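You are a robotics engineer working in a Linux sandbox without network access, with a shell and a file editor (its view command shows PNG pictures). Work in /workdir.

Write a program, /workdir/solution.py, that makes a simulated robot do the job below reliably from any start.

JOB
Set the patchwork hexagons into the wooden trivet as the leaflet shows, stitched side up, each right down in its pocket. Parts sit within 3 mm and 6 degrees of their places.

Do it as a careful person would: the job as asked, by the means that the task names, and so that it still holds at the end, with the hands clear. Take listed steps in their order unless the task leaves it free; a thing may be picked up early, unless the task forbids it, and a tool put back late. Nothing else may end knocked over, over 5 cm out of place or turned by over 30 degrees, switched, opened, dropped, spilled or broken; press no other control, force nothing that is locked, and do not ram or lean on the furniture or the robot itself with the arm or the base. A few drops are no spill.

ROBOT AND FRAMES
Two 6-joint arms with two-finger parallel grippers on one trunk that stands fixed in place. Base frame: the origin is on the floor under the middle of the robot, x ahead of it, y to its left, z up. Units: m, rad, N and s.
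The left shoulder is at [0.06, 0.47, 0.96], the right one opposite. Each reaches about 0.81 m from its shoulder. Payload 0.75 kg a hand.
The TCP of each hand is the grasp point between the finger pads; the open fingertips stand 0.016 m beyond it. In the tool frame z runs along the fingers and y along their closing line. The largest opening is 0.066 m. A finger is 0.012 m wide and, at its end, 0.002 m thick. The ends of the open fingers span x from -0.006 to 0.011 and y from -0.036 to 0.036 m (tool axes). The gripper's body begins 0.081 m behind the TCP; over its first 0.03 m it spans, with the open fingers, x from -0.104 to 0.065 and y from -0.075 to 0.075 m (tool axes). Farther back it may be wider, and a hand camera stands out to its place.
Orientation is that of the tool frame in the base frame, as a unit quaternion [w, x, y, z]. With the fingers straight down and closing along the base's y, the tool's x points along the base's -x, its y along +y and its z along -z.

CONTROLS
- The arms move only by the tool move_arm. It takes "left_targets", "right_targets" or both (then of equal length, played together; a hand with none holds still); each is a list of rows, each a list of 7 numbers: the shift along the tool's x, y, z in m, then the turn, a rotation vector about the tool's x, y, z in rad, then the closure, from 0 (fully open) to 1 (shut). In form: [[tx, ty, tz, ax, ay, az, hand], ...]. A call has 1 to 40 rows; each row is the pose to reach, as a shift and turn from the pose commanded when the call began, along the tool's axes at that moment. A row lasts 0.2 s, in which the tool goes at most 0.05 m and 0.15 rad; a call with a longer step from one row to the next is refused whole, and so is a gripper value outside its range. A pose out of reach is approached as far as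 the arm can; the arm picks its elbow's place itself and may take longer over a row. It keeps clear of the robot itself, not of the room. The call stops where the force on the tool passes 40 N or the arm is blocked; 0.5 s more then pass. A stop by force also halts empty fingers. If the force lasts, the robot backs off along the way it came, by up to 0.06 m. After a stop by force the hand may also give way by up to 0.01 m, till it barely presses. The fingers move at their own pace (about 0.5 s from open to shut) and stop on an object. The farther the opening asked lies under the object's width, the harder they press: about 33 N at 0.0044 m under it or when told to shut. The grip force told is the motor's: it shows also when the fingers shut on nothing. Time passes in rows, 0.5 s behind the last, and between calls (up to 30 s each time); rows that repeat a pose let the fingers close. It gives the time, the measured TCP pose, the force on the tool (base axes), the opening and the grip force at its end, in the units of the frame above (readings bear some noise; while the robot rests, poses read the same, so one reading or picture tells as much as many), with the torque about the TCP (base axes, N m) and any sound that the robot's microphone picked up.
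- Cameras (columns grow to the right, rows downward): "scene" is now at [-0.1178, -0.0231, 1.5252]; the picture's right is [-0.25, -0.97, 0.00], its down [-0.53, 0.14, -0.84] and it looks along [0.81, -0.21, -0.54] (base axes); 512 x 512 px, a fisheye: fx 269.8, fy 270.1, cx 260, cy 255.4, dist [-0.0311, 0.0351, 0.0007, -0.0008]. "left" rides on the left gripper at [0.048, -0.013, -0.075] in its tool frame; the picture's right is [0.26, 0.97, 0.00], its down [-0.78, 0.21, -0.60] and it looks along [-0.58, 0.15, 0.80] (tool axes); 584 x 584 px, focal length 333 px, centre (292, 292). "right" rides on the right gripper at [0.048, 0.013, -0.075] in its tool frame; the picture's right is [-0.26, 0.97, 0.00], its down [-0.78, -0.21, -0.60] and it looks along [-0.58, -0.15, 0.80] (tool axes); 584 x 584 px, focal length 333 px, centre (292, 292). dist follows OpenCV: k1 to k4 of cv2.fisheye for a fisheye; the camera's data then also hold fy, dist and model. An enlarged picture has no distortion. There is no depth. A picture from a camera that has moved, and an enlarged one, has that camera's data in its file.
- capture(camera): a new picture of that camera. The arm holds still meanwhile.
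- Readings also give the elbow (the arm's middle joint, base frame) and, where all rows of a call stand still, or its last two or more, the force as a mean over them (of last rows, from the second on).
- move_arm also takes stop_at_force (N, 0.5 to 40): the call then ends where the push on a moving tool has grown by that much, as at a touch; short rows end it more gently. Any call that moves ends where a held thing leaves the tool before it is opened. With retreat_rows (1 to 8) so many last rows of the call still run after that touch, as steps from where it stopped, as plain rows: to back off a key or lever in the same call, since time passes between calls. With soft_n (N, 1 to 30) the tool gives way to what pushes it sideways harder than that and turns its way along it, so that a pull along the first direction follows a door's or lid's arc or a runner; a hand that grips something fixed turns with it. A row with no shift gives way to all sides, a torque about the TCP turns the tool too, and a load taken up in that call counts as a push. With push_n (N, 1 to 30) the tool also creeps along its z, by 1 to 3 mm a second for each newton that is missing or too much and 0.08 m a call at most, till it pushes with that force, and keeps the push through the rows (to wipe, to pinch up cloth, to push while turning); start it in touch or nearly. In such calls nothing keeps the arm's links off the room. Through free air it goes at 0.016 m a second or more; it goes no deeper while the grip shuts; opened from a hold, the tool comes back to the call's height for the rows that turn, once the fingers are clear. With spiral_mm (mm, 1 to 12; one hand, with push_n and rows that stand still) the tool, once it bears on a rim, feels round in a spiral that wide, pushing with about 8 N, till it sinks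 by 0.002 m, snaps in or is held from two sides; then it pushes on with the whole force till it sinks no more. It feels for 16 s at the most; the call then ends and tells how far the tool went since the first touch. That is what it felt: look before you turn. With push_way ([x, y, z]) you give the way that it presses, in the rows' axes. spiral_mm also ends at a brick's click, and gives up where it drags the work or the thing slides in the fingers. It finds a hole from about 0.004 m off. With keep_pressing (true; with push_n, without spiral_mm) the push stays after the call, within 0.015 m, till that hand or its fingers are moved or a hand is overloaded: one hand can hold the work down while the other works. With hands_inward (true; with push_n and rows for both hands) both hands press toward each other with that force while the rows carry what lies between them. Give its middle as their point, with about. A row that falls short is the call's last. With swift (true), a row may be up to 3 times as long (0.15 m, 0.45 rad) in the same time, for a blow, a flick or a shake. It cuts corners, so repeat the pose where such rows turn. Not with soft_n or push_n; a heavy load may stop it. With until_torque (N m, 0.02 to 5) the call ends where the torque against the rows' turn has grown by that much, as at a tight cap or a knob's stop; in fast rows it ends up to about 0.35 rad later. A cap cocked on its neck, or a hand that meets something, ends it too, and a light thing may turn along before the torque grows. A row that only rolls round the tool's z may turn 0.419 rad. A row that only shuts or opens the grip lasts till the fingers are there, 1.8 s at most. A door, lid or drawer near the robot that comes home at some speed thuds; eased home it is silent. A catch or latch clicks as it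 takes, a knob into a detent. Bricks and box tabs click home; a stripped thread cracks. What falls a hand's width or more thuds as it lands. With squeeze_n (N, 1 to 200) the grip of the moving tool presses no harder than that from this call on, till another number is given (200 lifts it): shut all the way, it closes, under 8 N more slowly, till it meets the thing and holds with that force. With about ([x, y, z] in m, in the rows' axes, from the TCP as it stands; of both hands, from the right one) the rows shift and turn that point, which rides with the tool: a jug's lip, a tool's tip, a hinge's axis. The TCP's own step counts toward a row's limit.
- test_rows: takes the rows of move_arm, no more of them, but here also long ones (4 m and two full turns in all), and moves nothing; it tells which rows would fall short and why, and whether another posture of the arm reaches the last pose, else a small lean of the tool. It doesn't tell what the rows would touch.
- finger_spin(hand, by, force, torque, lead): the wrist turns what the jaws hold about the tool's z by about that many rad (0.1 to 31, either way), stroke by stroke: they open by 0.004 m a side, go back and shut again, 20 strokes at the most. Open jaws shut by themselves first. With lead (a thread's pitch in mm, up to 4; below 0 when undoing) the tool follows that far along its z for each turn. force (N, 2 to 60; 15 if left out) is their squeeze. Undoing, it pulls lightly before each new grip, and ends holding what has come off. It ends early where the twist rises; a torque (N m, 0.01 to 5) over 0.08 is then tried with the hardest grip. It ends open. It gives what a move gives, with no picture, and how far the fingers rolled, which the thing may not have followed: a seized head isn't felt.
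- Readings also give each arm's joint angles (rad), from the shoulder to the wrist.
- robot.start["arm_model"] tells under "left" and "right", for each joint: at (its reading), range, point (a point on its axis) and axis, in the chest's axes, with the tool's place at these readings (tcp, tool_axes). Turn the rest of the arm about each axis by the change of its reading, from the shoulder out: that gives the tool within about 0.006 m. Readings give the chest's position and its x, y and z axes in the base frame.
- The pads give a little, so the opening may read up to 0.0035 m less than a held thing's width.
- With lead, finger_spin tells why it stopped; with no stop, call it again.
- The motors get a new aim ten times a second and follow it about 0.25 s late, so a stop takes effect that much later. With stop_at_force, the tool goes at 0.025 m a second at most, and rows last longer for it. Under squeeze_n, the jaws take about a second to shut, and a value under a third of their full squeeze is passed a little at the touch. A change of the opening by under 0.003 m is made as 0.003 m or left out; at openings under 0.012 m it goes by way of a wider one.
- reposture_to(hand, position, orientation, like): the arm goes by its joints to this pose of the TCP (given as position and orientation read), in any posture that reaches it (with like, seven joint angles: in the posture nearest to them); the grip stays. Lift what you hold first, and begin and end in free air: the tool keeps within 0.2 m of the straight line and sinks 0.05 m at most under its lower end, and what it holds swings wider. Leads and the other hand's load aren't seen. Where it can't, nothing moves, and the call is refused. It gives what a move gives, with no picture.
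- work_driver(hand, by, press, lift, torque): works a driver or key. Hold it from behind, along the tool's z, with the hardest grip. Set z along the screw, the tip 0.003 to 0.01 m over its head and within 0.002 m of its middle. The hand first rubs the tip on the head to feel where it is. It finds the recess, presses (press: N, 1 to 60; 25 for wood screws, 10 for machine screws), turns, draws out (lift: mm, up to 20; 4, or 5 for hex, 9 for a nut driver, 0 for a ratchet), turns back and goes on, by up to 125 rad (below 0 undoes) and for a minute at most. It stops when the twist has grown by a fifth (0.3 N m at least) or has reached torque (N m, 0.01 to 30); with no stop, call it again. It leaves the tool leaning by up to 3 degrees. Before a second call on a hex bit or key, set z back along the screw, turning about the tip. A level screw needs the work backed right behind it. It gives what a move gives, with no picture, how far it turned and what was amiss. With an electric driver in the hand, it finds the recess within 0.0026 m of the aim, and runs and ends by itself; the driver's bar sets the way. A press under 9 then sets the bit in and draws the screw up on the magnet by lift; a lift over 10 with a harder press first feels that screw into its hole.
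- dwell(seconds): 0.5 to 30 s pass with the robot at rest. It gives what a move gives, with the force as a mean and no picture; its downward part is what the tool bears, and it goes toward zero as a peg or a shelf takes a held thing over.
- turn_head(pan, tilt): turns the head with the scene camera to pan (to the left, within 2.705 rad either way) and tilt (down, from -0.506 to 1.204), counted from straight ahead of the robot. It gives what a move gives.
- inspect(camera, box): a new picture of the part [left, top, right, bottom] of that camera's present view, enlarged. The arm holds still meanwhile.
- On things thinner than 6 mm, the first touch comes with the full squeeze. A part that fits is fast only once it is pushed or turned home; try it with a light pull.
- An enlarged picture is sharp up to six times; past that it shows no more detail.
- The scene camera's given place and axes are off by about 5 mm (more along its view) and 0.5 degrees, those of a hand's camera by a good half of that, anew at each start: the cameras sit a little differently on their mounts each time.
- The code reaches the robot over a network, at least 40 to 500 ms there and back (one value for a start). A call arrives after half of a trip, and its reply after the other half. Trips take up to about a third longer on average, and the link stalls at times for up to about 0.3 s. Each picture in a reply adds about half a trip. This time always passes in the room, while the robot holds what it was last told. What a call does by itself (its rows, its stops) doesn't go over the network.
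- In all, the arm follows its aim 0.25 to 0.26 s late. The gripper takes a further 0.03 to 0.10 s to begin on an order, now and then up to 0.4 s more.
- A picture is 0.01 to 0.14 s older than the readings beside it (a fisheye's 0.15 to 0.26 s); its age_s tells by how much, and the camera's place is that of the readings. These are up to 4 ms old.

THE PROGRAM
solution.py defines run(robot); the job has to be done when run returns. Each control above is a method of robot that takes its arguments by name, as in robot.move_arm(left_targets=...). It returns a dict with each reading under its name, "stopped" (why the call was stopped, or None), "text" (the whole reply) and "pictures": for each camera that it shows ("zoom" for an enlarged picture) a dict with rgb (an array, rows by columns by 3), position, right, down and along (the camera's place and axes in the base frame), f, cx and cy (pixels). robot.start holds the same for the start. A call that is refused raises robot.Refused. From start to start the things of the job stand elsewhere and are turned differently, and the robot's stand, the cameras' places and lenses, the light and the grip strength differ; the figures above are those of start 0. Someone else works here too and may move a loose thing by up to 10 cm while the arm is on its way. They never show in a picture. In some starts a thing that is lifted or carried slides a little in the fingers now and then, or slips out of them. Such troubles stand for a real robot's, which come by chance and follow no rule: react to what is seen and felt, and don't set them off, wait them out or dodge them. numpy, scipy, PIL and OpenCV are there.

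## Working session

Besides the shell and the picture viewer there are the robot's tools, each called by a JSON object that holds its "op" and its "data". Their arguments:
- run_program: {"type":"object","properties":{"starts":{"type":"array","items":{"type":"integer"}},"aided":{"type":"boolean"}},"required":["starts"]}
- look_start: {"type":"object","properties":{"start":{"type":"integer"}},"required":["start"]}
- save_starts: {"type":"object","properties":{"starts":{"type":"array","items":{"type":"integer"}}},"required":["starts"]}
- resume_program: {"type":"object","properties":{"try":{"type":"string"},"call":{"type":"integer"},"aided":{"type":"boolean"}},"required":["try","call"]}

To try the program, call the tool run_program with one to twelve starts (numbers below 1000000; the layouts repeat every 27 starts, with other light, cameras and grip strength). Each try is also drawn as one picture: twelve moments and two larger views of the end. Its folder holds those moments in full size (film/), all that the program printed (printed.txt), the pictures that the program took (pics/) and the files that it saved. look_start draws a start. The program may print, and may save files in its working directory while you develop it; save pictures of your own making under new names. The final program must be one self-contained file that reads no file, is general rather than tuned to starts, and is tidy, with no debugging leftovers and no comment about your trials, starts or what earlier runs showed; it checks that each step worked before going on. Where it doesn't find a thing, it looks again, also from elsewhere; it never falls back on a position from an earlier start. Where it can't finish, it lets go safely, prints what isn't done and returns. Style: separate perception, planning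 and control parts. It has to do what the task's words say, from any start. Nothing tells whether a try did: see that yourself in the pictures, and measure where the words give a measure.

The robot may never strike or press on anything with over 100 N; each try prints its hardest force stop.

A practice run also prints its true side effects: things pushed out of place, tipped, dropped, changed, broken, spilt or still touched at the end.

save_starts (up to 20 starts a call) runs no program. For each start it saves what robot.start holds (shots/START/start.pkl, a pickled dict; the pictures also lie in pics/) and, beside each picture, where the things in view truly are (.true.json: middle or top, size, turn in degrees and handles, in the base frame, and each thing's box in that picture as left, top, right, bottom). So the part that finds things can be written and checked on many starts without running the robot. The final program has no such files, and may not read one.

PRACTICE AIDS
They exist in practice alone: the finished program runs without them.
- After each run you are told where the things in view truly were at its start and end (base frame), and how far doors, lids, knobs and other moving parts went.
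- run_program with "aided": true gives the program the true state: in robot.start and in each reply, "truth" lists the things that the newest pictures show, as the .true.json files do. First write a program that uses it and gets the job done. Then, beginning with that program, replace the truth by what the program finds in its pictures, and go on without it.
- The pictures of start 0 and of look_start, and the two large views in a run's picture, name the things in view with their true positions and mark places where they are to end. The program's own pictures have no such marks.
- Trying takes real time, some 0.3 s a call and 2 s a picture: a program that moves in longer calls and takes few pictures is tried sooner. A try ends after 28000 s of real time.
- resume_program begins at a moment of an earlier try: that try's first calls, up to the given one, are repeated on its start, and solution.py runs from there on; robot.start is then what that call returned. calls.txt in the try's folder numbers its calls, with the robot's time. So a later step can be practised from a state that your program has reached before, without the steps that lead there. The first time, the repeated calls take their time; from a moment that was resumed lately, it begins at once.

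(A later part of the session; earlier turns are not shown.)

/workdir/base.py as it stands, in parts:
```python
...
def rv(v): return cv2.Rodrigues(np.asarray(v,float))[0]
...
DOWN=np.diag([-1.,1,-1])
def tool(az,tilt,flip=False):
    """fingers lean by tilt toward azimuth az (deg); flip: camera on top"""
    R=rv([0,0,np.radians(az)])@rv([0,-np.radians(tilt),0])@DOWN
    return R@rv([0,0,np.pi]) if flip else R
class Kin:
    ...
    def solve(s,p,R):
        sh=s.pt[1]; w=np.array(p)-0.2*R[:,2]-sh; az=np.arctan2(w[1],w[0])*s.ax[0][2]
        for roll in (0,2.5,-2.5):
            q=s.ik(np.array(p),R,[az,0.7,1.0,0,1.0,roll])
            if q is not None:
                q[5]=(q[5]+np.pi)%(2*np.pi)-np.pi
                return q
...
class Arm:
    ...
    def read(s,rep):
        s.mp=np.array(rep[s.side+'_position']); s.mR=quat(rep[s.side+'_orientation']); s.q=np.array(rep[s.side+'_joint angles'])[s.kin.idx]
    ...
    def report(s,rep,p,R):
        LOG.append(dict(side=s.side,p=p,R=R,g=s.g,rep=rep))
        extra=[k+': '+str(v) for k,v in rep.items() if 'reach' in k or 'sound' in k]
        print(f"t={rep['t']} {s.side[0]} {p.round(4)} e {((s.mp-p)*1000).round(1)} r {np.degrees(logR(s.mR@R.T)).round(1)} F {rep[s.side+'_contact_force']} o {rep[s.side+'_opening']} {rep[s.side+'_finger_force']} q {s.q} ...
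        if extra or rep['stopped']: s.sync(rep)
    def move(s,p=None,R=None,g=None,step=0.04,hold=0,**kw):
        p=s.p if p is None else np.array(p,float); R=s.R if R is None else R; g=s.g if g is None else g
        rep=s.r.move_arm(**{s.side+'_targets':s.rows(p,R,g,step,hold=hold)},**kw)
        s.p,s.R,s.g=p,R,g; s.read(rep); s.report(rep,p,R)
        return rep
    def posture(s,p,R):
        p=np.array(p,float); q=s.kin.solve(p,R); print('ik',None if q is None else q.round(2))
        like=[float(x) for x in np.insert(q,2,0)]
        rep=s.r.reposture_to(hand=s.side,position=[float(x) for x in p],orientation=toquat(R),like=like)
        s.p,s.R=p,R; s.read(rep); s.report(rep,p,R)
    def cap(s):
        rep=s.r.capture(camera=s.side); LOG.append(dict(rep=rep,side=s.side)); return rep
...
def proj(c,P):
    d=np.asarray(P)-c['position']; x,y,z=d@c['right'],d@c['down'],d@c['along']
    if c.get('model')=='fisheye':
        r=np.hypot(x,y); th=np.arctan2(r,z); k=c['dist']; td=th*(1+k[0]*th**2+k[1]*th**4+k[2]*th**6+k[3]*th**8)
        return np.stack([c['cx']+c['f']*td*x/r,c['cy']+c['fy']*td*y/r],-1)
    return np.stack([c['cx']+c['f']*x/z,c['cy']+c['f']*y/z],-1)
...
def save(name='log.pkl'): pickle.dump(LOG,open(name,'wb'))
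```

{"op": "run_program", "data": {"starts": [0], "aided": true}}

```text
start 0: the program ran to its end; ended at 32 s after 36 calls; force stops 0; side effects: none; picture: runs/004_start0/film.png
truly, at the start (base frame, m): trivet base middle [0.57, 0.05, 0.756], turned -90.0 degrees; yellow hexagon middle [0.604, 0.237, 0.756], turned 118.0 degrees; yellow hexagon middle [0.687, 0.237, 0.756], turned 105.0 degrees; red hexagon middle [0.562, -0.222, 0.756], turned 123.0 degrees; red hexagon middle [0.687, -0.137, 0.756], turned 124.0 degrees; pink hexagon middle [0.704, -0.282, 0.754], turned 30.0 degrees; pink hexagon middle [0.52, 0.237, 0.756], turned 103.0 degrees; blue hexagon middle [0.67, 0.319, 0.756], turned 113.0 degrees; blue hexagon middle [0.437, -0.137, 0.756], turned 145.0 degrees; blue hexagon middle [0.429, 0.251, 0.756], turned 179.0 degrees; blue hexagon middle [0.52, -0.137, 0.756], turned 100.0 degrees; green hexagon middle [0.562, 0.322, 0.756], turned 138.0 degrees; green hexagon middle [0.479, -0.222, 0.756], turned 98.0 degrees; green hexagon middle [0.48, 0.373, 0.756], turned -24.0 degrees; green hexagon middle [0.604, -0.137, 0.756], turned 98.0 degrees; trivet parts board middle [0.562, 0.05, 0.744], turned -90.0 degrees
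truly, at the end (base frame, m): trivet base middle [0.57, 0.05, 0.756], turned -90.0 degrees; yellow hexagon middle [0.604, 0.237, 0.756], turned 118.0 degrees; yellow hexagon middle [0.687, 0.237, 0.756], turned 105.0 degrees; red hexagon middle [0.562, -0.222, 0.756], turned 123.0 degrees; red hexagon middle [0.687, -0.137, 0.756], turned 124.0 degrees; pink hexagon middle [0.704, -0.282, 0.754], turned 30.0 degrees; pink hexagon middle [0.52, 0.237, 0.756], turned 103.0 degrees; blue hexagon middle [0.67, 0.319, 0.756], turned 113.0 degrees; blue hexagon middle [0.437, -0.137, 0.756], turned 145.0 degrees; blue hexagon middle [0.429, 0.251, 0.756], turned 179.0 degrees; blue hexagon middle [0.52, -0.137, 0.756], turned 100.0 degrees; green hexagon middle [0.562, 0.322, 0.756], turned 138.0 degrees; green hexagon middle [0.479, -0.222, 0.756], turned 98.0 degrees; green hexagon middle [0.48, 0.373, 0.756], turned -24.0 degrees; green hexagon middle [0.604, -0.137, 0.756], turned 98.0 degrees; trivet parts board middle [0.562, 0.05, 0.744], turned -90.0 degrees
-4.6, -4.5, -3.0] o 0.066 0.1 q [0.733 0.459 0.948 0.504 2.189 0.935]  ['right hand out of reach, approached as far as the arm can: row 6 (row 6: joint 5 at its end (1 is at the shoulder); short by 0.002 m and 0.105 rad)']
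t=15.2 r [ 0.3  -0.15  1.15] e [ -0.2  -1.5 -58.9] r [  7.   61.6 -94.6] F [-1.2, -1.1, -1.1] o 0.066 0.0 q [0.742 0.459 0.939 0.464 2.192 0.897]  ['right hand out of reach, approached as far as the arm can: row 1 (row 1: joint 5 at its end (1 is at the shoulder); short by 0.004 m and 0.07 rad)']
ik [-0.12 -0.37  2.14 -0.    1.36 -0.13]
t=17.4 r [ 0.3 -0.5  1. ] e [ 0.   1.4 -3.1] r [ 0.5  0.9 -0.1] F [3.2, 0.2, 1.0] o 0.066 0.1 q [-0.124 -0.353  2.143  0.007  1.367 -0.124]  
ik [ 0.74  0.72  1.02 -0.17  0.8  -2.84]
t=20.0 l [0.557 0.05  0.93 ] e [ -3.9   4.2 -14.5] r [1.1 1.7 0.7] F [-5.5, 5.3, -0.5] o 0.066 0.0 q [ 0.738  0.731  1.042 -0.171  0.812 -2.833]  
t=21.0 l [0.557 0.05  0.87 ] e [-3.   1.6 -7.7] r [ 0.6  0.9 -0.4] F [0.3, -1.6, 2.3] o 0.066 0.1 q [ 0.74   0.792  1.121 -0.194  0.656 -2.815]  
t=22.1 l [0.557 0.05  0.82 ] e [-2.7  1.3 -7. ] r [ 0.6  0.9 -0.1] F [0.2, -0.4, 1.1] o 0.066 0.0 q [ 0.74   0.869  1.147 -0.229  0.555 -2.772]  
t=23.1 l [0.6  0.05 0.82] e [ -6.3   4.2 -14.7] r [1.1 1.5 0.1] F [-6.6, 6.0, 1.5] o 0.066 0.1 q [ 0.689  1.004  0.902 -0.152  0.667 -2.885]  
t=25.0 l [0.52  0.237 0.82 ] e [  4.  -32.6 -17.4] r [1.5 1.3 0.6] F [5.0, -2.2, -2.5] o 0.066 0.0 q [ 0.525  0.571  1.778 -0.073  0.215 -3.067]  ['left hand out of reach, approached as far as the arm can: row 6 (row 6: joint 6 at its end (1 is at the shoulder); short by 0.035 m and 0.017 rad)']
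t=25.8 l [0.604 0.237 0.82 ] e [-64.5 -26.7  -6.5] r [ 0.3 -0.7  0.9] F [-4.4, 3.0, 0.5] o 0.066 0.0 q [ 0.504  0.569  1.735 -0.091  0.253 -3.061]  ['left hand out of reach, approached as far as the arm can: row 1 (row 1: joint 6 at its end (1 is at the shoulder); short by 0.012 m and 0.017 rad)']
t=27.4 l [0.429 0.251 0.82 ] e [ 5.3  4.7 -3.1] r [0.  0.3 0.5] F [3.2, -1.9, -3.5] o 0.066 0.0 q [ 0.541  0.307  2.215 -0.873  0.061 -2.238]  
t=28.8 l [0.429 0.251 0.9  ] e [ 0.8  6.6 -9.1] r [0.6 0.3 0.3] F [-0.5, 0.2, -2.7] o 0.066 0.0 q [ 0.545  0.099  2.175 -0.176  0.297 -2.946]  
t=30.4 l [0.429 0.251 0.9  ] e [ 0.5  5.8 -7.1] r [0.3 0.3 0.1] F [0.1, -0.9, -2.1] o 0.0459 0.1 q [ 0.546  0.096  2.173 -0.162  0.3   -2.958]  
t=32.0 l [0.429 0.251 0.9  ] e [ 0.2  5.  -6.7] r [0.3 0.3 0.2] F [-1.1, -0.3, -2.1] o 0.0 25.1 q [ 0.548  0.096  2.173 -0.169  0.3   -2.946]
```

```bash
cd /workdir; ls runs/004_start0/pics | grep png | tr '\n' ' '; cat > mont.py <<'EOF'
import sys, cv2, numpy as np
def mont(files,out,cols=3,size=512,label=True):
    ims=[]
    for f in files:
        im=cv2.imread(f) if isinstance(f,str) else f
        im=cv2.resize(im,(size,size),interpolation=cv2.INTER_AREA)
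        if label and isinstance(f,str): cv2.putText(im,f.split('/')[-1][:-4],(5,18),0,0.55,(0,0,255),2)
        ims.append(im)
    while len(ims)%cols: ims.append(ims[0]*0)
    cv2.imwrite(out,np.vstack([np.hstack(ims[i:i+cols]) for i in range(0,len(ims),cols)]))
if __name__=='__main__': mont(sys.argv[4:],sys.argv[1],int(sys.argv[2]),int(sys.argv[3]))
EOF
cd runs/004_start0/pics; Z=($(ls *zoom.png)); python3 ../../../mont.py ../../../my/a.png 3 512 ${Z[0]} ${Z[2]} ${Z[3]} ${Z[4]} ${Z[5]} ${Z[7]}; Z=($(ls *left.png)); python3 ../../../mont.py ../../../my/b.png 3 584 ${Z[1]} ${Z[2]} ${Z[3]} ${Z[5]} ${Z[7]} ${Z[8]}
```

```text
000_left.png 000_right.png 000_scene.png 005_scene.png 006_zoom.png 007_zoom.png 008_zoom.png 010_zoom.png 013_zoom.png 015_zoom.png 017_zoom.png 021_left.png 023_left.png 025_left.png 027_left.png 030_left.png 032_left.png 034_left.png 035_zoom.png 039_left.png 041_left.png 
```

View /workdir/my/a.png

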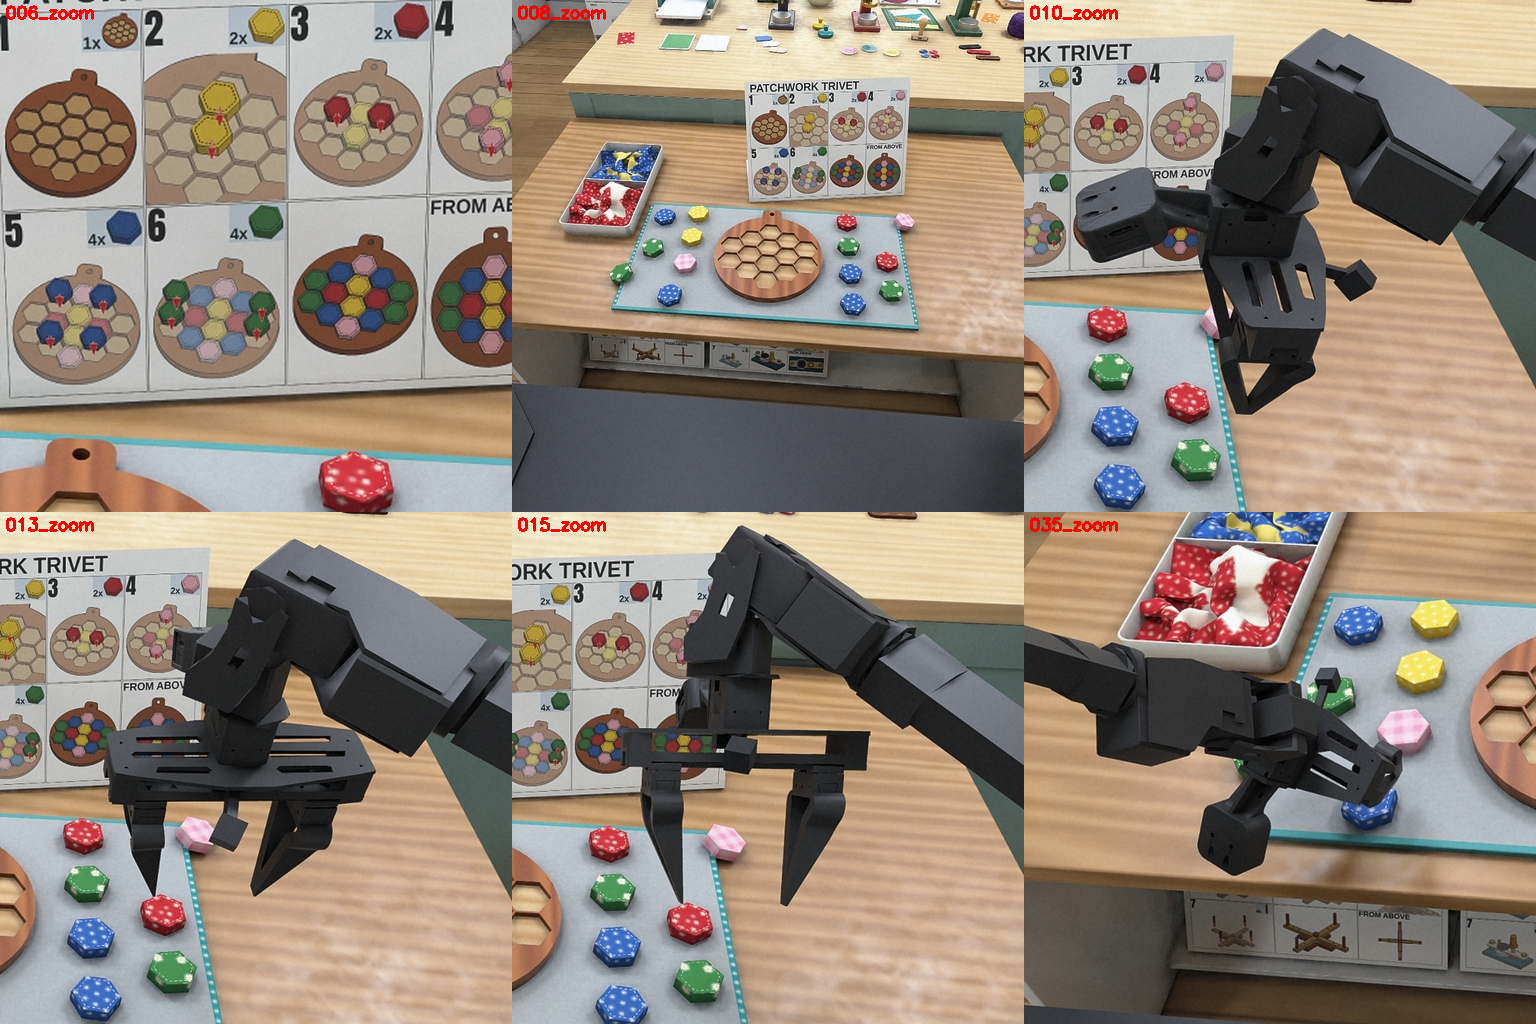

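View /workdir/my/b.png

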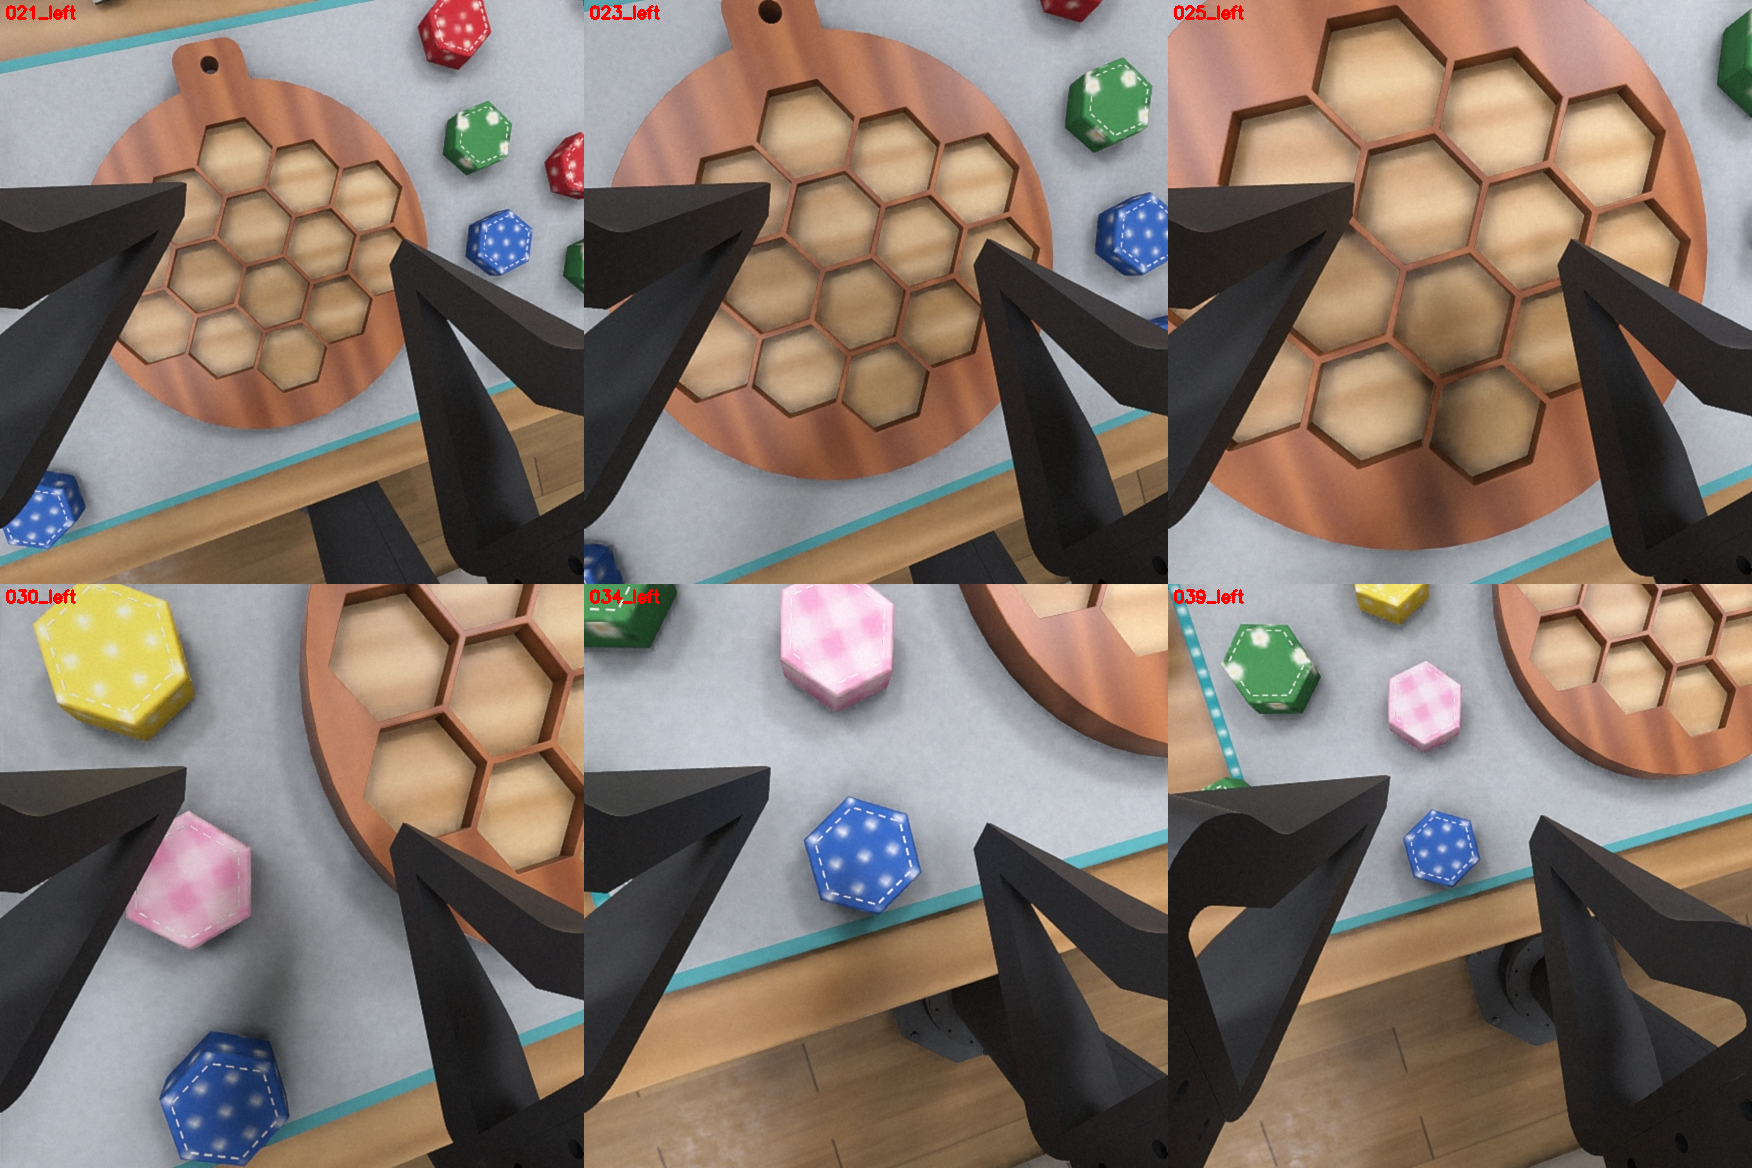

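```bash
cd /workdir; cat > geo1.py <<'EOF'
from base import *
import json
from scipy.optimize import least_squares
from scipy.ndimage import map_coordinates, gaussian_filter
def load(run,name):
    c=json.load(open(f'runs/{run}/pics/{name}.json')); c={k:np.array(v) if isinstance(v,list) else v for k,v in c.items()}
    c['rgb']=cv2.imread(f'runs/{run}/pics/{name}.png')[:,:,::-1].copy(); return c
CELLS=[(i-(n-1)/2,j) for j,n in zip(range(-2,3),(2,3,4,3,2)) for i in range(n)]
def hexc(w): return np.array([[np.cos(a),np.sin(a)] for a in np.radians(np.arange(6)*60+30)])*w/np.sqrt(3)
if __name__=='__main__':
  # manual init by homography on pocket floor blobs
  for run,name in [('004_start0','021_left'),('004_start0','025_left'),('004_start0','007_zoom')]:
    c=load(run,name); im=c['rgb'][:,:,::-1].copy()
    for i,j in CELLS:
        P=np.c_[hexc(0.048)+[0.557+i*0.052,0.05+j*0.052*0.866],np.full(6,0.765)]
        cv2.polylines(im,[(proj(c,P)*16).astype(np.int32)],True,(0,255,0),1,cv2.LINE_AA,4)
    cv2.imwrite(f'my/{name}.png',im)
EOF
python3 geo1.py; python3 mont.py my/a.png 3 450 my/021_left.png my/025_left.png my/007_zoom.png
```

```text
(no output)
```

View /workdir/my/a.png

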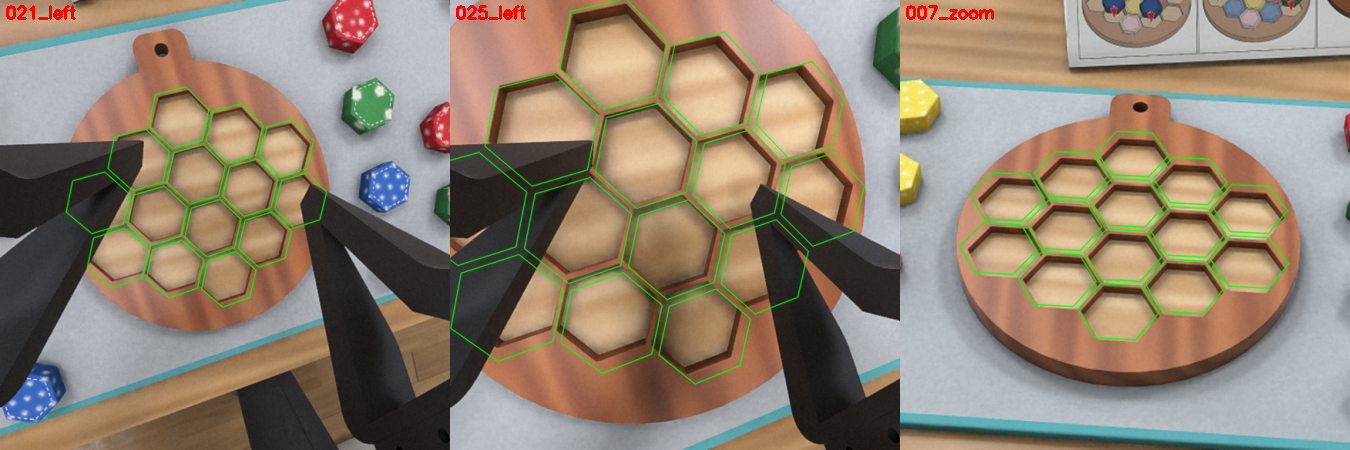

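```bash
cd /workdir; cat > geo2.py <<'EOF'
from geo1 import *
NORM=np.array([[np.cos(a),np.sin(a)] for a in np.radians(np.arange(6)*60)])
def model(g):
    p,w,d,Rr,h=g
    P=[];N=[];K=[]
    for i,j in CELLS:
        c=np.array([i*p,j*p*np.sqrt(3)/2])
        for n in NORM:
            t=np.array([-n[1],n[0]])
            for s in np.linspace(-0.009,0.009,5):
                for k,z in ((0,0),(1,-d)):
                    P.append([*(c+n*w/2+t*s),z]); N.append([*n,0]); K.append(k)
    for a in np.radians(np.arange(16,345,3)):
        n=np.array([np.cos(a),np.sin(a),0])
        for k,z in ((2,0),(3,-h)):
            P.append(n*Rr+[0,0,z]); N.append(n); K.append(k)
    return np.array(P),np.array(N),np.array(K)
def campose(c,x):
    R=np.c_[c['right'],c['down'],c['along']]; R=Rot.from_matrix(R).as_matrix()
    return rv(x[:3])@R, c['position']-[0.557,0.05,0.765]+x[3:]
def pr(c,x,P):
    R,t=campose(c,x); d=(P-t)@R; return np.c_[c['cx']+c['f']*d[:,0]/d[:,2],c['cy']+c['f']*d[:,1]/d[:,2]]
cs=[load('004_start0',n) for n in ['021_left','023_left','025_left','027_left','007_zoom']]+[load('003_start0','017_right')]
xs=[np.zeros(6) for c in cs]; g=np.array([0.050,0.047,0.007,0.125,0.017])
def measure(c,x,g,L):
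    P,N,K=model(g); R,t=campose(c,x)
    u=pr(c,x,P); T=np.cross(N,[0,0,1]); tt=pr(c,x,P+1e-4*T)-u; n=np.c_[-tt[:,1],tt[:,0]]; n/=np.linalg.norm(n,axis=1)[:,None]
    n*=np.sign(((pr(c,x,P+1e-4*N)-u)*n).sum(1))[:,None]
    face=((t-P)*N).sum(1)/np.abs(t[2])   # >0: camera on the outer side
    use=((K==0)&(face>0.05))|((K==1)&(face<-0.15))|((K==2)&(face<-0.05))|((K==0)&(face<-0.25)&(L<3))
    im=c['rgb'].astype(float); s=np.arange(-L-2,L+2.01,0.25)
    pts=u[:,None]+s[None,:,None]*n[:,None]-0.5
    prof=np.stack([map_coordinates(gaussian_filter(im[...,k],0.7),[pts[...,1],pts[...,0]],order=3,cval=0) for k in range(3)],-1)
    f=np.where((K==2)[:,None],prof[...,2],-prof[...,1]); f=np.where(((K==0)&(face<0))[:,None],prof[...,0],f)
    gr=(f[:,4:]-f[:,:-4]); ss=s[2:-2]; i=gr[:,1:-1].argmax(1)+1; a=np.arange(len(P))
    off=ss[i]+0.25*np.clip(0.5*(gr[a,i-1]-gr[a,i+1])/np.minimum(gr[a,i-1]-2*gr[a,i]+gr[a,i+1],-1e-6),-1,1)
    use&=(gr[a,i]>5)&(prof[:,:,0].min(1)>65)
    return use,u+off[:,None]*n,n,K+10*((K==0)&(face<0))
for it,L in enumerate([16,14,10,8,6,5,4,3,2,2,2]):
    M=[measure(c,x,g,L) for c,x in zip(cs,xs)]
    def res(v,split=False):
        gg=g.copy()
        if it>3: gg[:3]=v[:3]
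        P,_,_=model(gg); out=[((pr(c,v[3+6*k:9+6*k],P[m[0]])-m[1][m[0]])*m[2][m[0]]).sum(1) for k,(c,m) in enumerate(zip(cs,M))]
        return out if split else np.concatenate(out)
    r=least_squares(res,np.r_[g[:3],np.concatenate(xs)],loss='cauchy',f_scale=L/5,x_scale=0.001)
    g[:3]=r.x[:3]; xs=list(r.x[3:].reshape(-1,6))
print(g*1000)
for c,x,m,rr in zip(cs,xs,M,res(r.x,True)):
    K=m[3][m[0]]
    print(np.degrees(x[:3]).round(2),(x[3:]*1000).round(1),len(rr),'mad',np.median(np.abs(rr)).round(2),{int(k):float(np.median(rr[K==k]).round(2)) for k in set(K)})
EOF
time python3 geo2.py
```

```text
Still running in the background as job /tmp/bash_jobs.1000/cd1549776565 (pid 1225).
```

```bash
cat /tmp/bash_jobs.1000/cd1549776565/{stdout,stderr,rc} 2>&1; ps aux --sort=-%cpu | head -5
```

```text
cat: /tmp/bash_jobs.1000/cd1549776565/rc: No such file or directory
USER       PID %CPU %MEM    VSZ   RSS TTY      STAT START   TIME COMMAND
root         1  0.2  0.3  64640 12564 ?        S<Ll 15:46   0:06 /process_api --firecracker-init --addr 0.0.0.0:2024 --max-ws-buffer-size 32768 --block-local-connections --log-vsock-port 5002 --control-vsock-port 5001 --listen-vsock-port 2024 --tcp-readiness-only --auth-required
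```

```bash
kill -- -$(cat /tmp/bash_jobs.1000/cd1549776565/pid); cd /workdir; export OMP_NUM_THREADS=1 OPENBLAS_NUM_THREADS=1; python3 - <<'EOF'
s=open('geo2.py').read()
s=s.replace("def model(g):","def model0(g):")
s=s.replace("def campose(c,x):","""_P0,_N,_K=model0(np.zeros(5)); _B=np.array([model0(e)[0]-_P0 for e in np.eye(5)])
def model(g): return _P0+np.tensordot(g,_B,1),_N,_K
def campose(c,x):""")
s=s.replace("R=np.c_[c['right'],c['down'],c['along']]; R=Rot.from_matrix(R).as_matrix()","R=c.setdefault('R',None)\n    if R is None: R=c['R']=Rot.from_matrix(np.c_[c['right'],c['down'],c['along']]).as_matrix()")
s=s.replace("x_scale=0.001)","x_scale='jac',max_nfev=15)")
open('geo2.py','w').write(s)
EOF
time timeout 200 python3 geo2.py
```

```text
[ 484566.0518206   -21253.55850585 -263338.50070276     125.              17.        ]
[0.24 0.69 0.57] [ 3.2 -1.4  1.2] 80 mad 0.11 {2: -0.01}
[ 0.43  1.87 13.55] [ 4.4 -2.  -3.1] 45 mad 3.5 {1: 0.34, 2: 3.5}
[0.17 0.07 1.45] [-2.1 -2.1  1.7] 56 mad 0.17 {2: -0.01}
[ 0.22 -0.56  0.83] [-4.2 -1.7  1.1] 51 mad 0.17 {2: 0.04}
[-0.15  0.4   0.96] [11.5 -7.1  5.9] 55 mad 0.2 {2: -0.1}
[-1.95 -1.23  1.69] [ -4.1 -10.5  -8.2] 52 mad 0.33 {1: -1.53, 2: 0.04}
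real	0m3.605s
user	0m3.381s
sys	0m0.091s
```

```bash
cd /workdir; export OMP_NUM_THREADS=1 OPENBLAS_NUM_THREADS=1; python3 - <<'EOF'
s=open('geo2.py').read()
a=s.index("    r=least_squares("); b=s.index("    g[:3]=r.x")
s=s[:a]+"""    v=np.r_[g[:3],np.concatenate(xs)]
    for _ in range(3):
        r0=res(v); J=np.array([(res(v+1e-6*e)-r0)/1e-6 for e in np.eye(len(v))]).T; w=1/(1+(r0/(L/5))**2)
        v=v-np.linalg.solve(J.T@(J*w[:,None])+np.eye(len(v))*1e4,J.T@(w*r0))
    class r: x=v
"""+s[b:]
s=s.replace("if it>3:","if it>7:").replace("[16,14,10,8,6,5,4,3,2,2,2]","[16,16,14,14,10,8,6,5,5,4,4,3,2,2,2]").replace("    gg=g.copy()","    gg=g0.copy()").replace("    def res(v","    g0=g.copy()\n    def res(v")
s+="""
ims=[]
for c,x,m in list(zip(cs,xs,M))[2::2]:
    im=cv2.resize(c['rgb'][:,:,::-1],None,fx=2,fy=2,interpolation=cv2.INTER_CUBIC)
    for u in pr(c,x,model(g)[0][m[0]]): cv2.circle(im,tuple((u*2-0.5).round().astype(int)),1,(0,255,0),-1)
    ims.append(im[100:800,200:900])
cv2.imwrite('my/a.png',np.hstack(ims))
"""
open('geo2.py','w').write(s)
EOF
time timeout 200 python3 geo2.py
```

```text
[ 50.14851743  47.25207338   6.87128244 125.          17.        ]
[ 0.16 -0.49  1.4 ] [-3.3 -0.9  1.3] 413 mad 0.14 {0: -3.5, 1: 0.05, 10: 0.02, 2: -0.06}
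[ 0.15 -0.41  1.15] [-3.9 -1.3  1.3] 383 mad 0.1 {0: 0.22, 1: -0.0, 10: 0.01, 2: 0.02}
[ 0.09 -0.38  0.96] [-4.  -1.8  1.7] 392 mad 0.13 {0: 0.07, 1: 0.04, 10: -0.06, 2: 0.03}
[ 0.24 -0.42  1.18] [-3.7 -1.5  1. ] 354 mad 0.13 {0: 0.13, 1: -0.01, 10: -0.03, 2: 0.05}
[-0.36  0.08  0.31] [3.  3.2 4.9] 613 mad 0.15 {0: -3.22, 1: 0.07, 10: -0.14, 2: -0.05}
[-1.63  0.31  0.61] [ 1.4 -8.3 -1.9] 374 mad 0.26 {0: -2.51, 1: -0.26, 10: 0.12, 2: 0.11}
real	0m4.902s
user	0m4.793s
sys	0m0.090s
```

View /workdir/my/a.png

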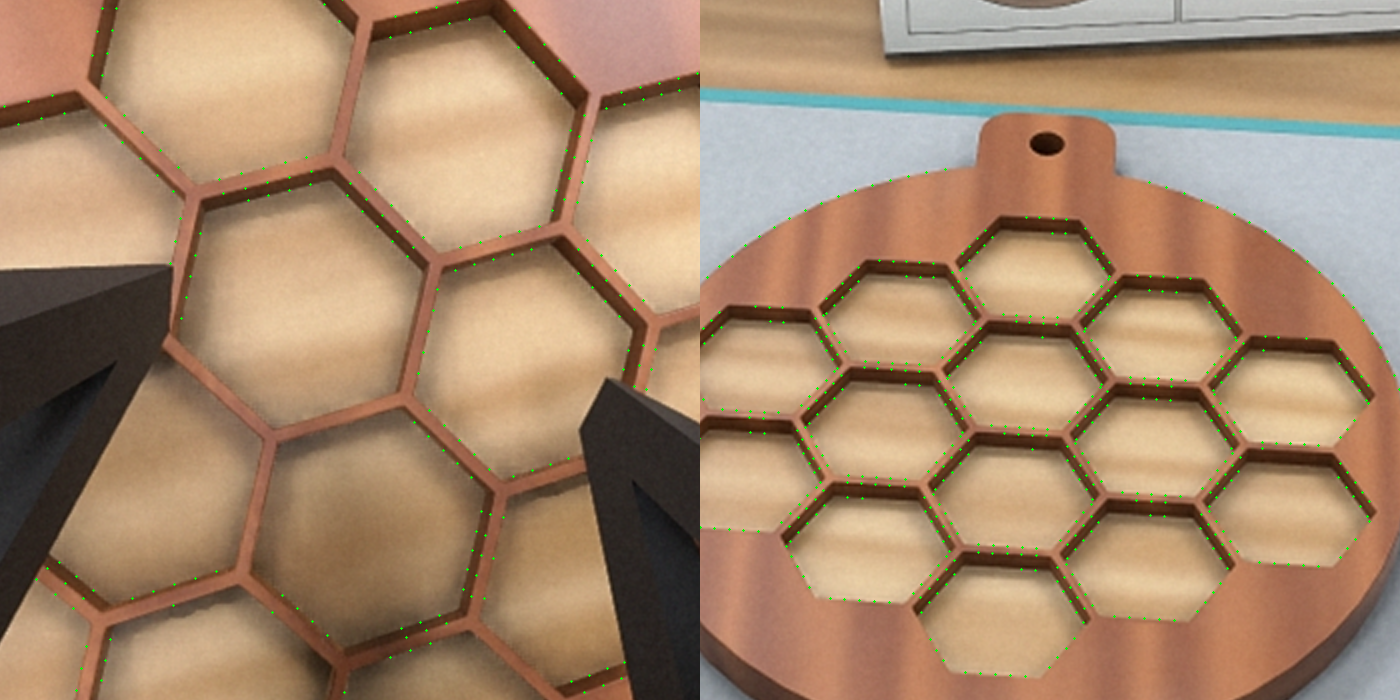

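```bash
cd /workdir; cat base.py > solution.py; cat >> solution.py <<'EOF'
def run(robot):
    L=Arm(robot,'left'); R=Arm(robot,'right')
    R.move([0.30,-0.5,1.0],DOWN)
    L.posture([0.557,0.05,0.90],tool(-30,33,True))
    p=np.array([0.58,0.05,0.83]); L.move(p); L.cap()
    def dw(s):
        rep=robot.dwell(seconds=s); L.read(rep); L.report(rep,L.p,L.R)
    for s in (0.5,0.5,1,2,4,8): dw(s)
    L.cap(); dw(30); L.cap()
    for ax in range(3):
        for d in (1,2,3,4,6,8,6,4,2,0,-2,-4,-6,-8,-4,0):
            L.move(p+np.eye(3)[ax]*d/1000)
            if d in (4,8,-8): L.cap()
    for a in (0.005,0.01,0.02,0.03,0.02,0.01,0,-0.01,-0.02,0):
        L.move(p,rv([0,0,a])@tool(-30,33,True))
    save()
EOF
```

```text
(no output)
```

{"op": "run_program", "data": {"starts": [0]}}

```text
start 0: the program ran to its end; ended at 104 s after 83 calls; force stops 0; side effects: none; picture: runs/005_start0/film.png
truly, at the start (base frame, m): trivet base middle [0.57, 0.05, 0.756], turned -90.0 degrees; yellow hexagon middle [0.604, 0.237, 0.756], turned 118.0 degrees; yellow hexagon middle [0.687, 0.237, 0.756], turned 105.0 degrees; red hexagon middle [0.562, -0.222, 0.756], turned 123.0 degrees; red hexagon middle [0.687, -0.137, 0.756], turned 124.0 degrees; pink hexagon middle [0.704, -0.282, 0.754], turned 30.0 degrees; pink hexagon middle [0.52, 0.237, 0.756], turned 103.0 degrees; blue hexagon middle [0.67, 0.319, 0.756], turned 113.0 degrees; blue hexagon middle [0.437, -0.137, 0.756], turned 145.0 degrees; blue hexagon middle [0.429, 0.251, 0.756], turned 179.0 degrees; blue hexagon middle [0.52, -0.137, 0.756], turned 100.0 degrees; green hexagon middle [0.562, 0.322, 0.756], turned 138.0 degrees; green hexagon middle [0.479, -0.222, 0.756],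 turned 98.0 degrees; green hexagon middle [0.48, 0.373, 0.756], turned -24.0 degrees; green hexagon middle [0.604, -0.137, 0.756], turned 98.0 degrees; trivet parts board middle [0.562, 0.05, 0.744], turned -90.0 degrees
truly, at the end (base frame, m): trivet base middle [0.57, 0.05, 0.756], turned -90.0 degrees; yellow hexagon middle [0.604, 0.237, 0.756], turned 118.0 degrees; red hexagon middle [0.562, -0.222, 0.756], turned 123.0 degrees; red hexagon middle [0.687, -0.137, 0.756], turned 124.0 degrees; pink hexagon middle [0.704, -0.282, 0.754], turned 30.0 degrees; pink hexagon middle [0.52, 0.237, 0.756], turned 103.0 degrees; blue hexagon middle [0.437, -0.137, 0.756], turned 145.0 degrees; blue hexagon middle [0.429, 0.251, 0.756], turned 179.0 degrees; blue hexagon middle [0.52, -0.137, 0.756], turned 100.0 degrees; green hexagon middle [0.562, 0.322, 0.756], turned 138.0 degrees; green hexagon middle [0.479, -0.222, 0.756], turned 98.0 degrees; green hexagon middle [0.48, 0.373, 0.756], turned -24.0 degrees; green hexagon middle [0.604, -0.137, 0.756], turned 98.0 degrees; trivet parts board middle [0.562, 0.05, 0.744], turned -90.0 degrees; patchwork trivet leaflet middle [0.886, -0.079, 0.873], turned -81.0 degrees; red napkin middle [0.695, 0.474, 0.762], its own corners [[0.606, 0.559, 0.759], [0.605, 0.394, 0.744], [0.774, 0.393, 0.771], [0.77, 0.559, 0.779]], 42% lying open
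91.0 l [0.58 0.05 0.83] e [ -6.4   2.6 -22.6] r [ 1.6  1.7 -0.1] F [4.9, -4.7, -0.7] o 0.066 0.0 q [ 0.712  0.962  0.963 -0.159  0.695 -2.862]  
t=91.8 l [0.58  0.05  0.828] e [ -5.9   2.1 -20.4] r [ 1.3  1.5 -0.2] F [4.5, -3.7, -0.6] o 0.066 0.1 q [ 0.712  0.962  0.965 -0.159  0.689 -2.862]  
t=92.6 l [0.58  0.05  0.826] e [ -5.9   2.2 -18.7] r [ 1.3  1.5 -0.2] F [1.0, -0.1, -0.7] o 0.066 0.1 q [ 0.712  0.962  0.967 -0.159  0.688 -2.862]  
t=93.3 l [0.58  0.05  0.824] e [ -5.5   1.9 -16.9] r [ 1.3  1.4 -0.2] F [3.9, -3.3, 0.5] o 0.066 0.0 q [ 0.712  0.962  0.969 -0.161  0.681 -2.862]  
t=94.1 l [0.58  0.05  0.822] e [ -5.5   2.  -14.9] r [ 1.2  1.3 -0.1] F [1.1, -0.6, 1.1] o 0.066 0.1 q [ 0.712  0.962  0.969 -0.161  0.681 -2.861]  
t=95.0 l [0.58  0.05  0.826] e [ -5.7   2.5 -20. ] r [ 1.3  1.4 -0.2] F [4.1, -3.5, -1.2] o 0.066 0.2 q [ 0.712  0.962  0.97  -0.161  0.681 -2.861]  
t=95.7 l [0.58 0.05 0.83] e [ -6.7   3.4 -24.9] r [ 1.6  1.7 -0.1] F [4.0, -4.2, -2.4] o 0.066 0.1 q [ 0.712  0.962  0.972 -0.161  0.688 -2.861]  
t=96.5 l [0.58 0.05 0.83] e [ -7.2   3.9 -25.2] r [ 1.6  2.  -0.3] F [-1.0, 0.1, -1.5] o 0.066 0.0 q [ 0.712  0.96   0.972 -0.161  0.691 -2.861]  
t=97.3 l [0.58 0.05 0.83] e [ -6.2   4.9 -24.7] r [ 1.7  1.8 -0.3] F [1.3, -0.1, -0.9] o 0.066 0.1 q [ 0.712  0.96   0.97  -0.169  0.691 -2.85 ]  
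t=98.2 l [0.58 0.05 0.83] e [ -6.2   6.6 -24.8] r [ 1.8  2.  -0. ] F [0.9, -2.2, -1.1] o 0.066 0.1 q [ 0.712  0.96   0.97  -0.18   0.702 -2.829]  
t=99.0 l [0.58 0.05 0.83] e [ -5.9   6.2 -24.5] r [ 1.4  2.  -0.1] F [-0.3, 0.6, -1.4] o 0.066 0.0 q [ 0.712  0.96   0.97  -0.18   0.698 -2.82 ]  
t=99.8 l [0.58 0.05 0.83] e [ -4.9   5.5 -23.6] r [1.3 1.5 0.2] F [6.0, -5.0, -1.2] o 0.066 0.1 q [ 0.712  0.96   0.97  -0.182  0.689 -2.822]  
t=100.5 l [0.58 0.05 0.83] e [ -5.4   4.5 -23.8] r [1.3 1.6 0.3] F [4.5, -4.9, -1.3] o 0.066 0.0 q [ 0.712  0.96   0.97  -0.173  0.689 -2.836]  
t=101.3 l [0.58 0.05 0.83] e [ -6.5   3.6 -23.9] r [1.4 1.9 0.2] F [3.2, -3.2, -0.8] o 0.066 0.1 q [ 0.712  0.96   0.972 -0.159  0.689 -2.855]  
t=102.0 l [0.58 0.05 0.83] e [ -7.    3.2 -24. ] r [1.3 2.  0.2] F [0.6, -1.2, -0.9] o 0.066 0.1 q [ 0.71   0.96   0.972 -0.147  0.689 -2.875]  
t=102.8 l [0.58 0.05 0.83] e [ -7.    2.2 -24.4] r [1.2 1.6 0.2] F [6.1, -5.4, -1.6] o 0.066 0.0 q [ 0.71   0.96   0.976 -0.143  0.677 -2.887]  
t=103.6 l [0.58 0.05 0.83] e [ -6.2   5.  -24.7] r [ 1.7  1.7 -0.1] F [1.8, -2.0, -1.7] o 0.066 0.0 q [ 0.71   0.958  0.976 -0.164  0.686 -2.861]
```

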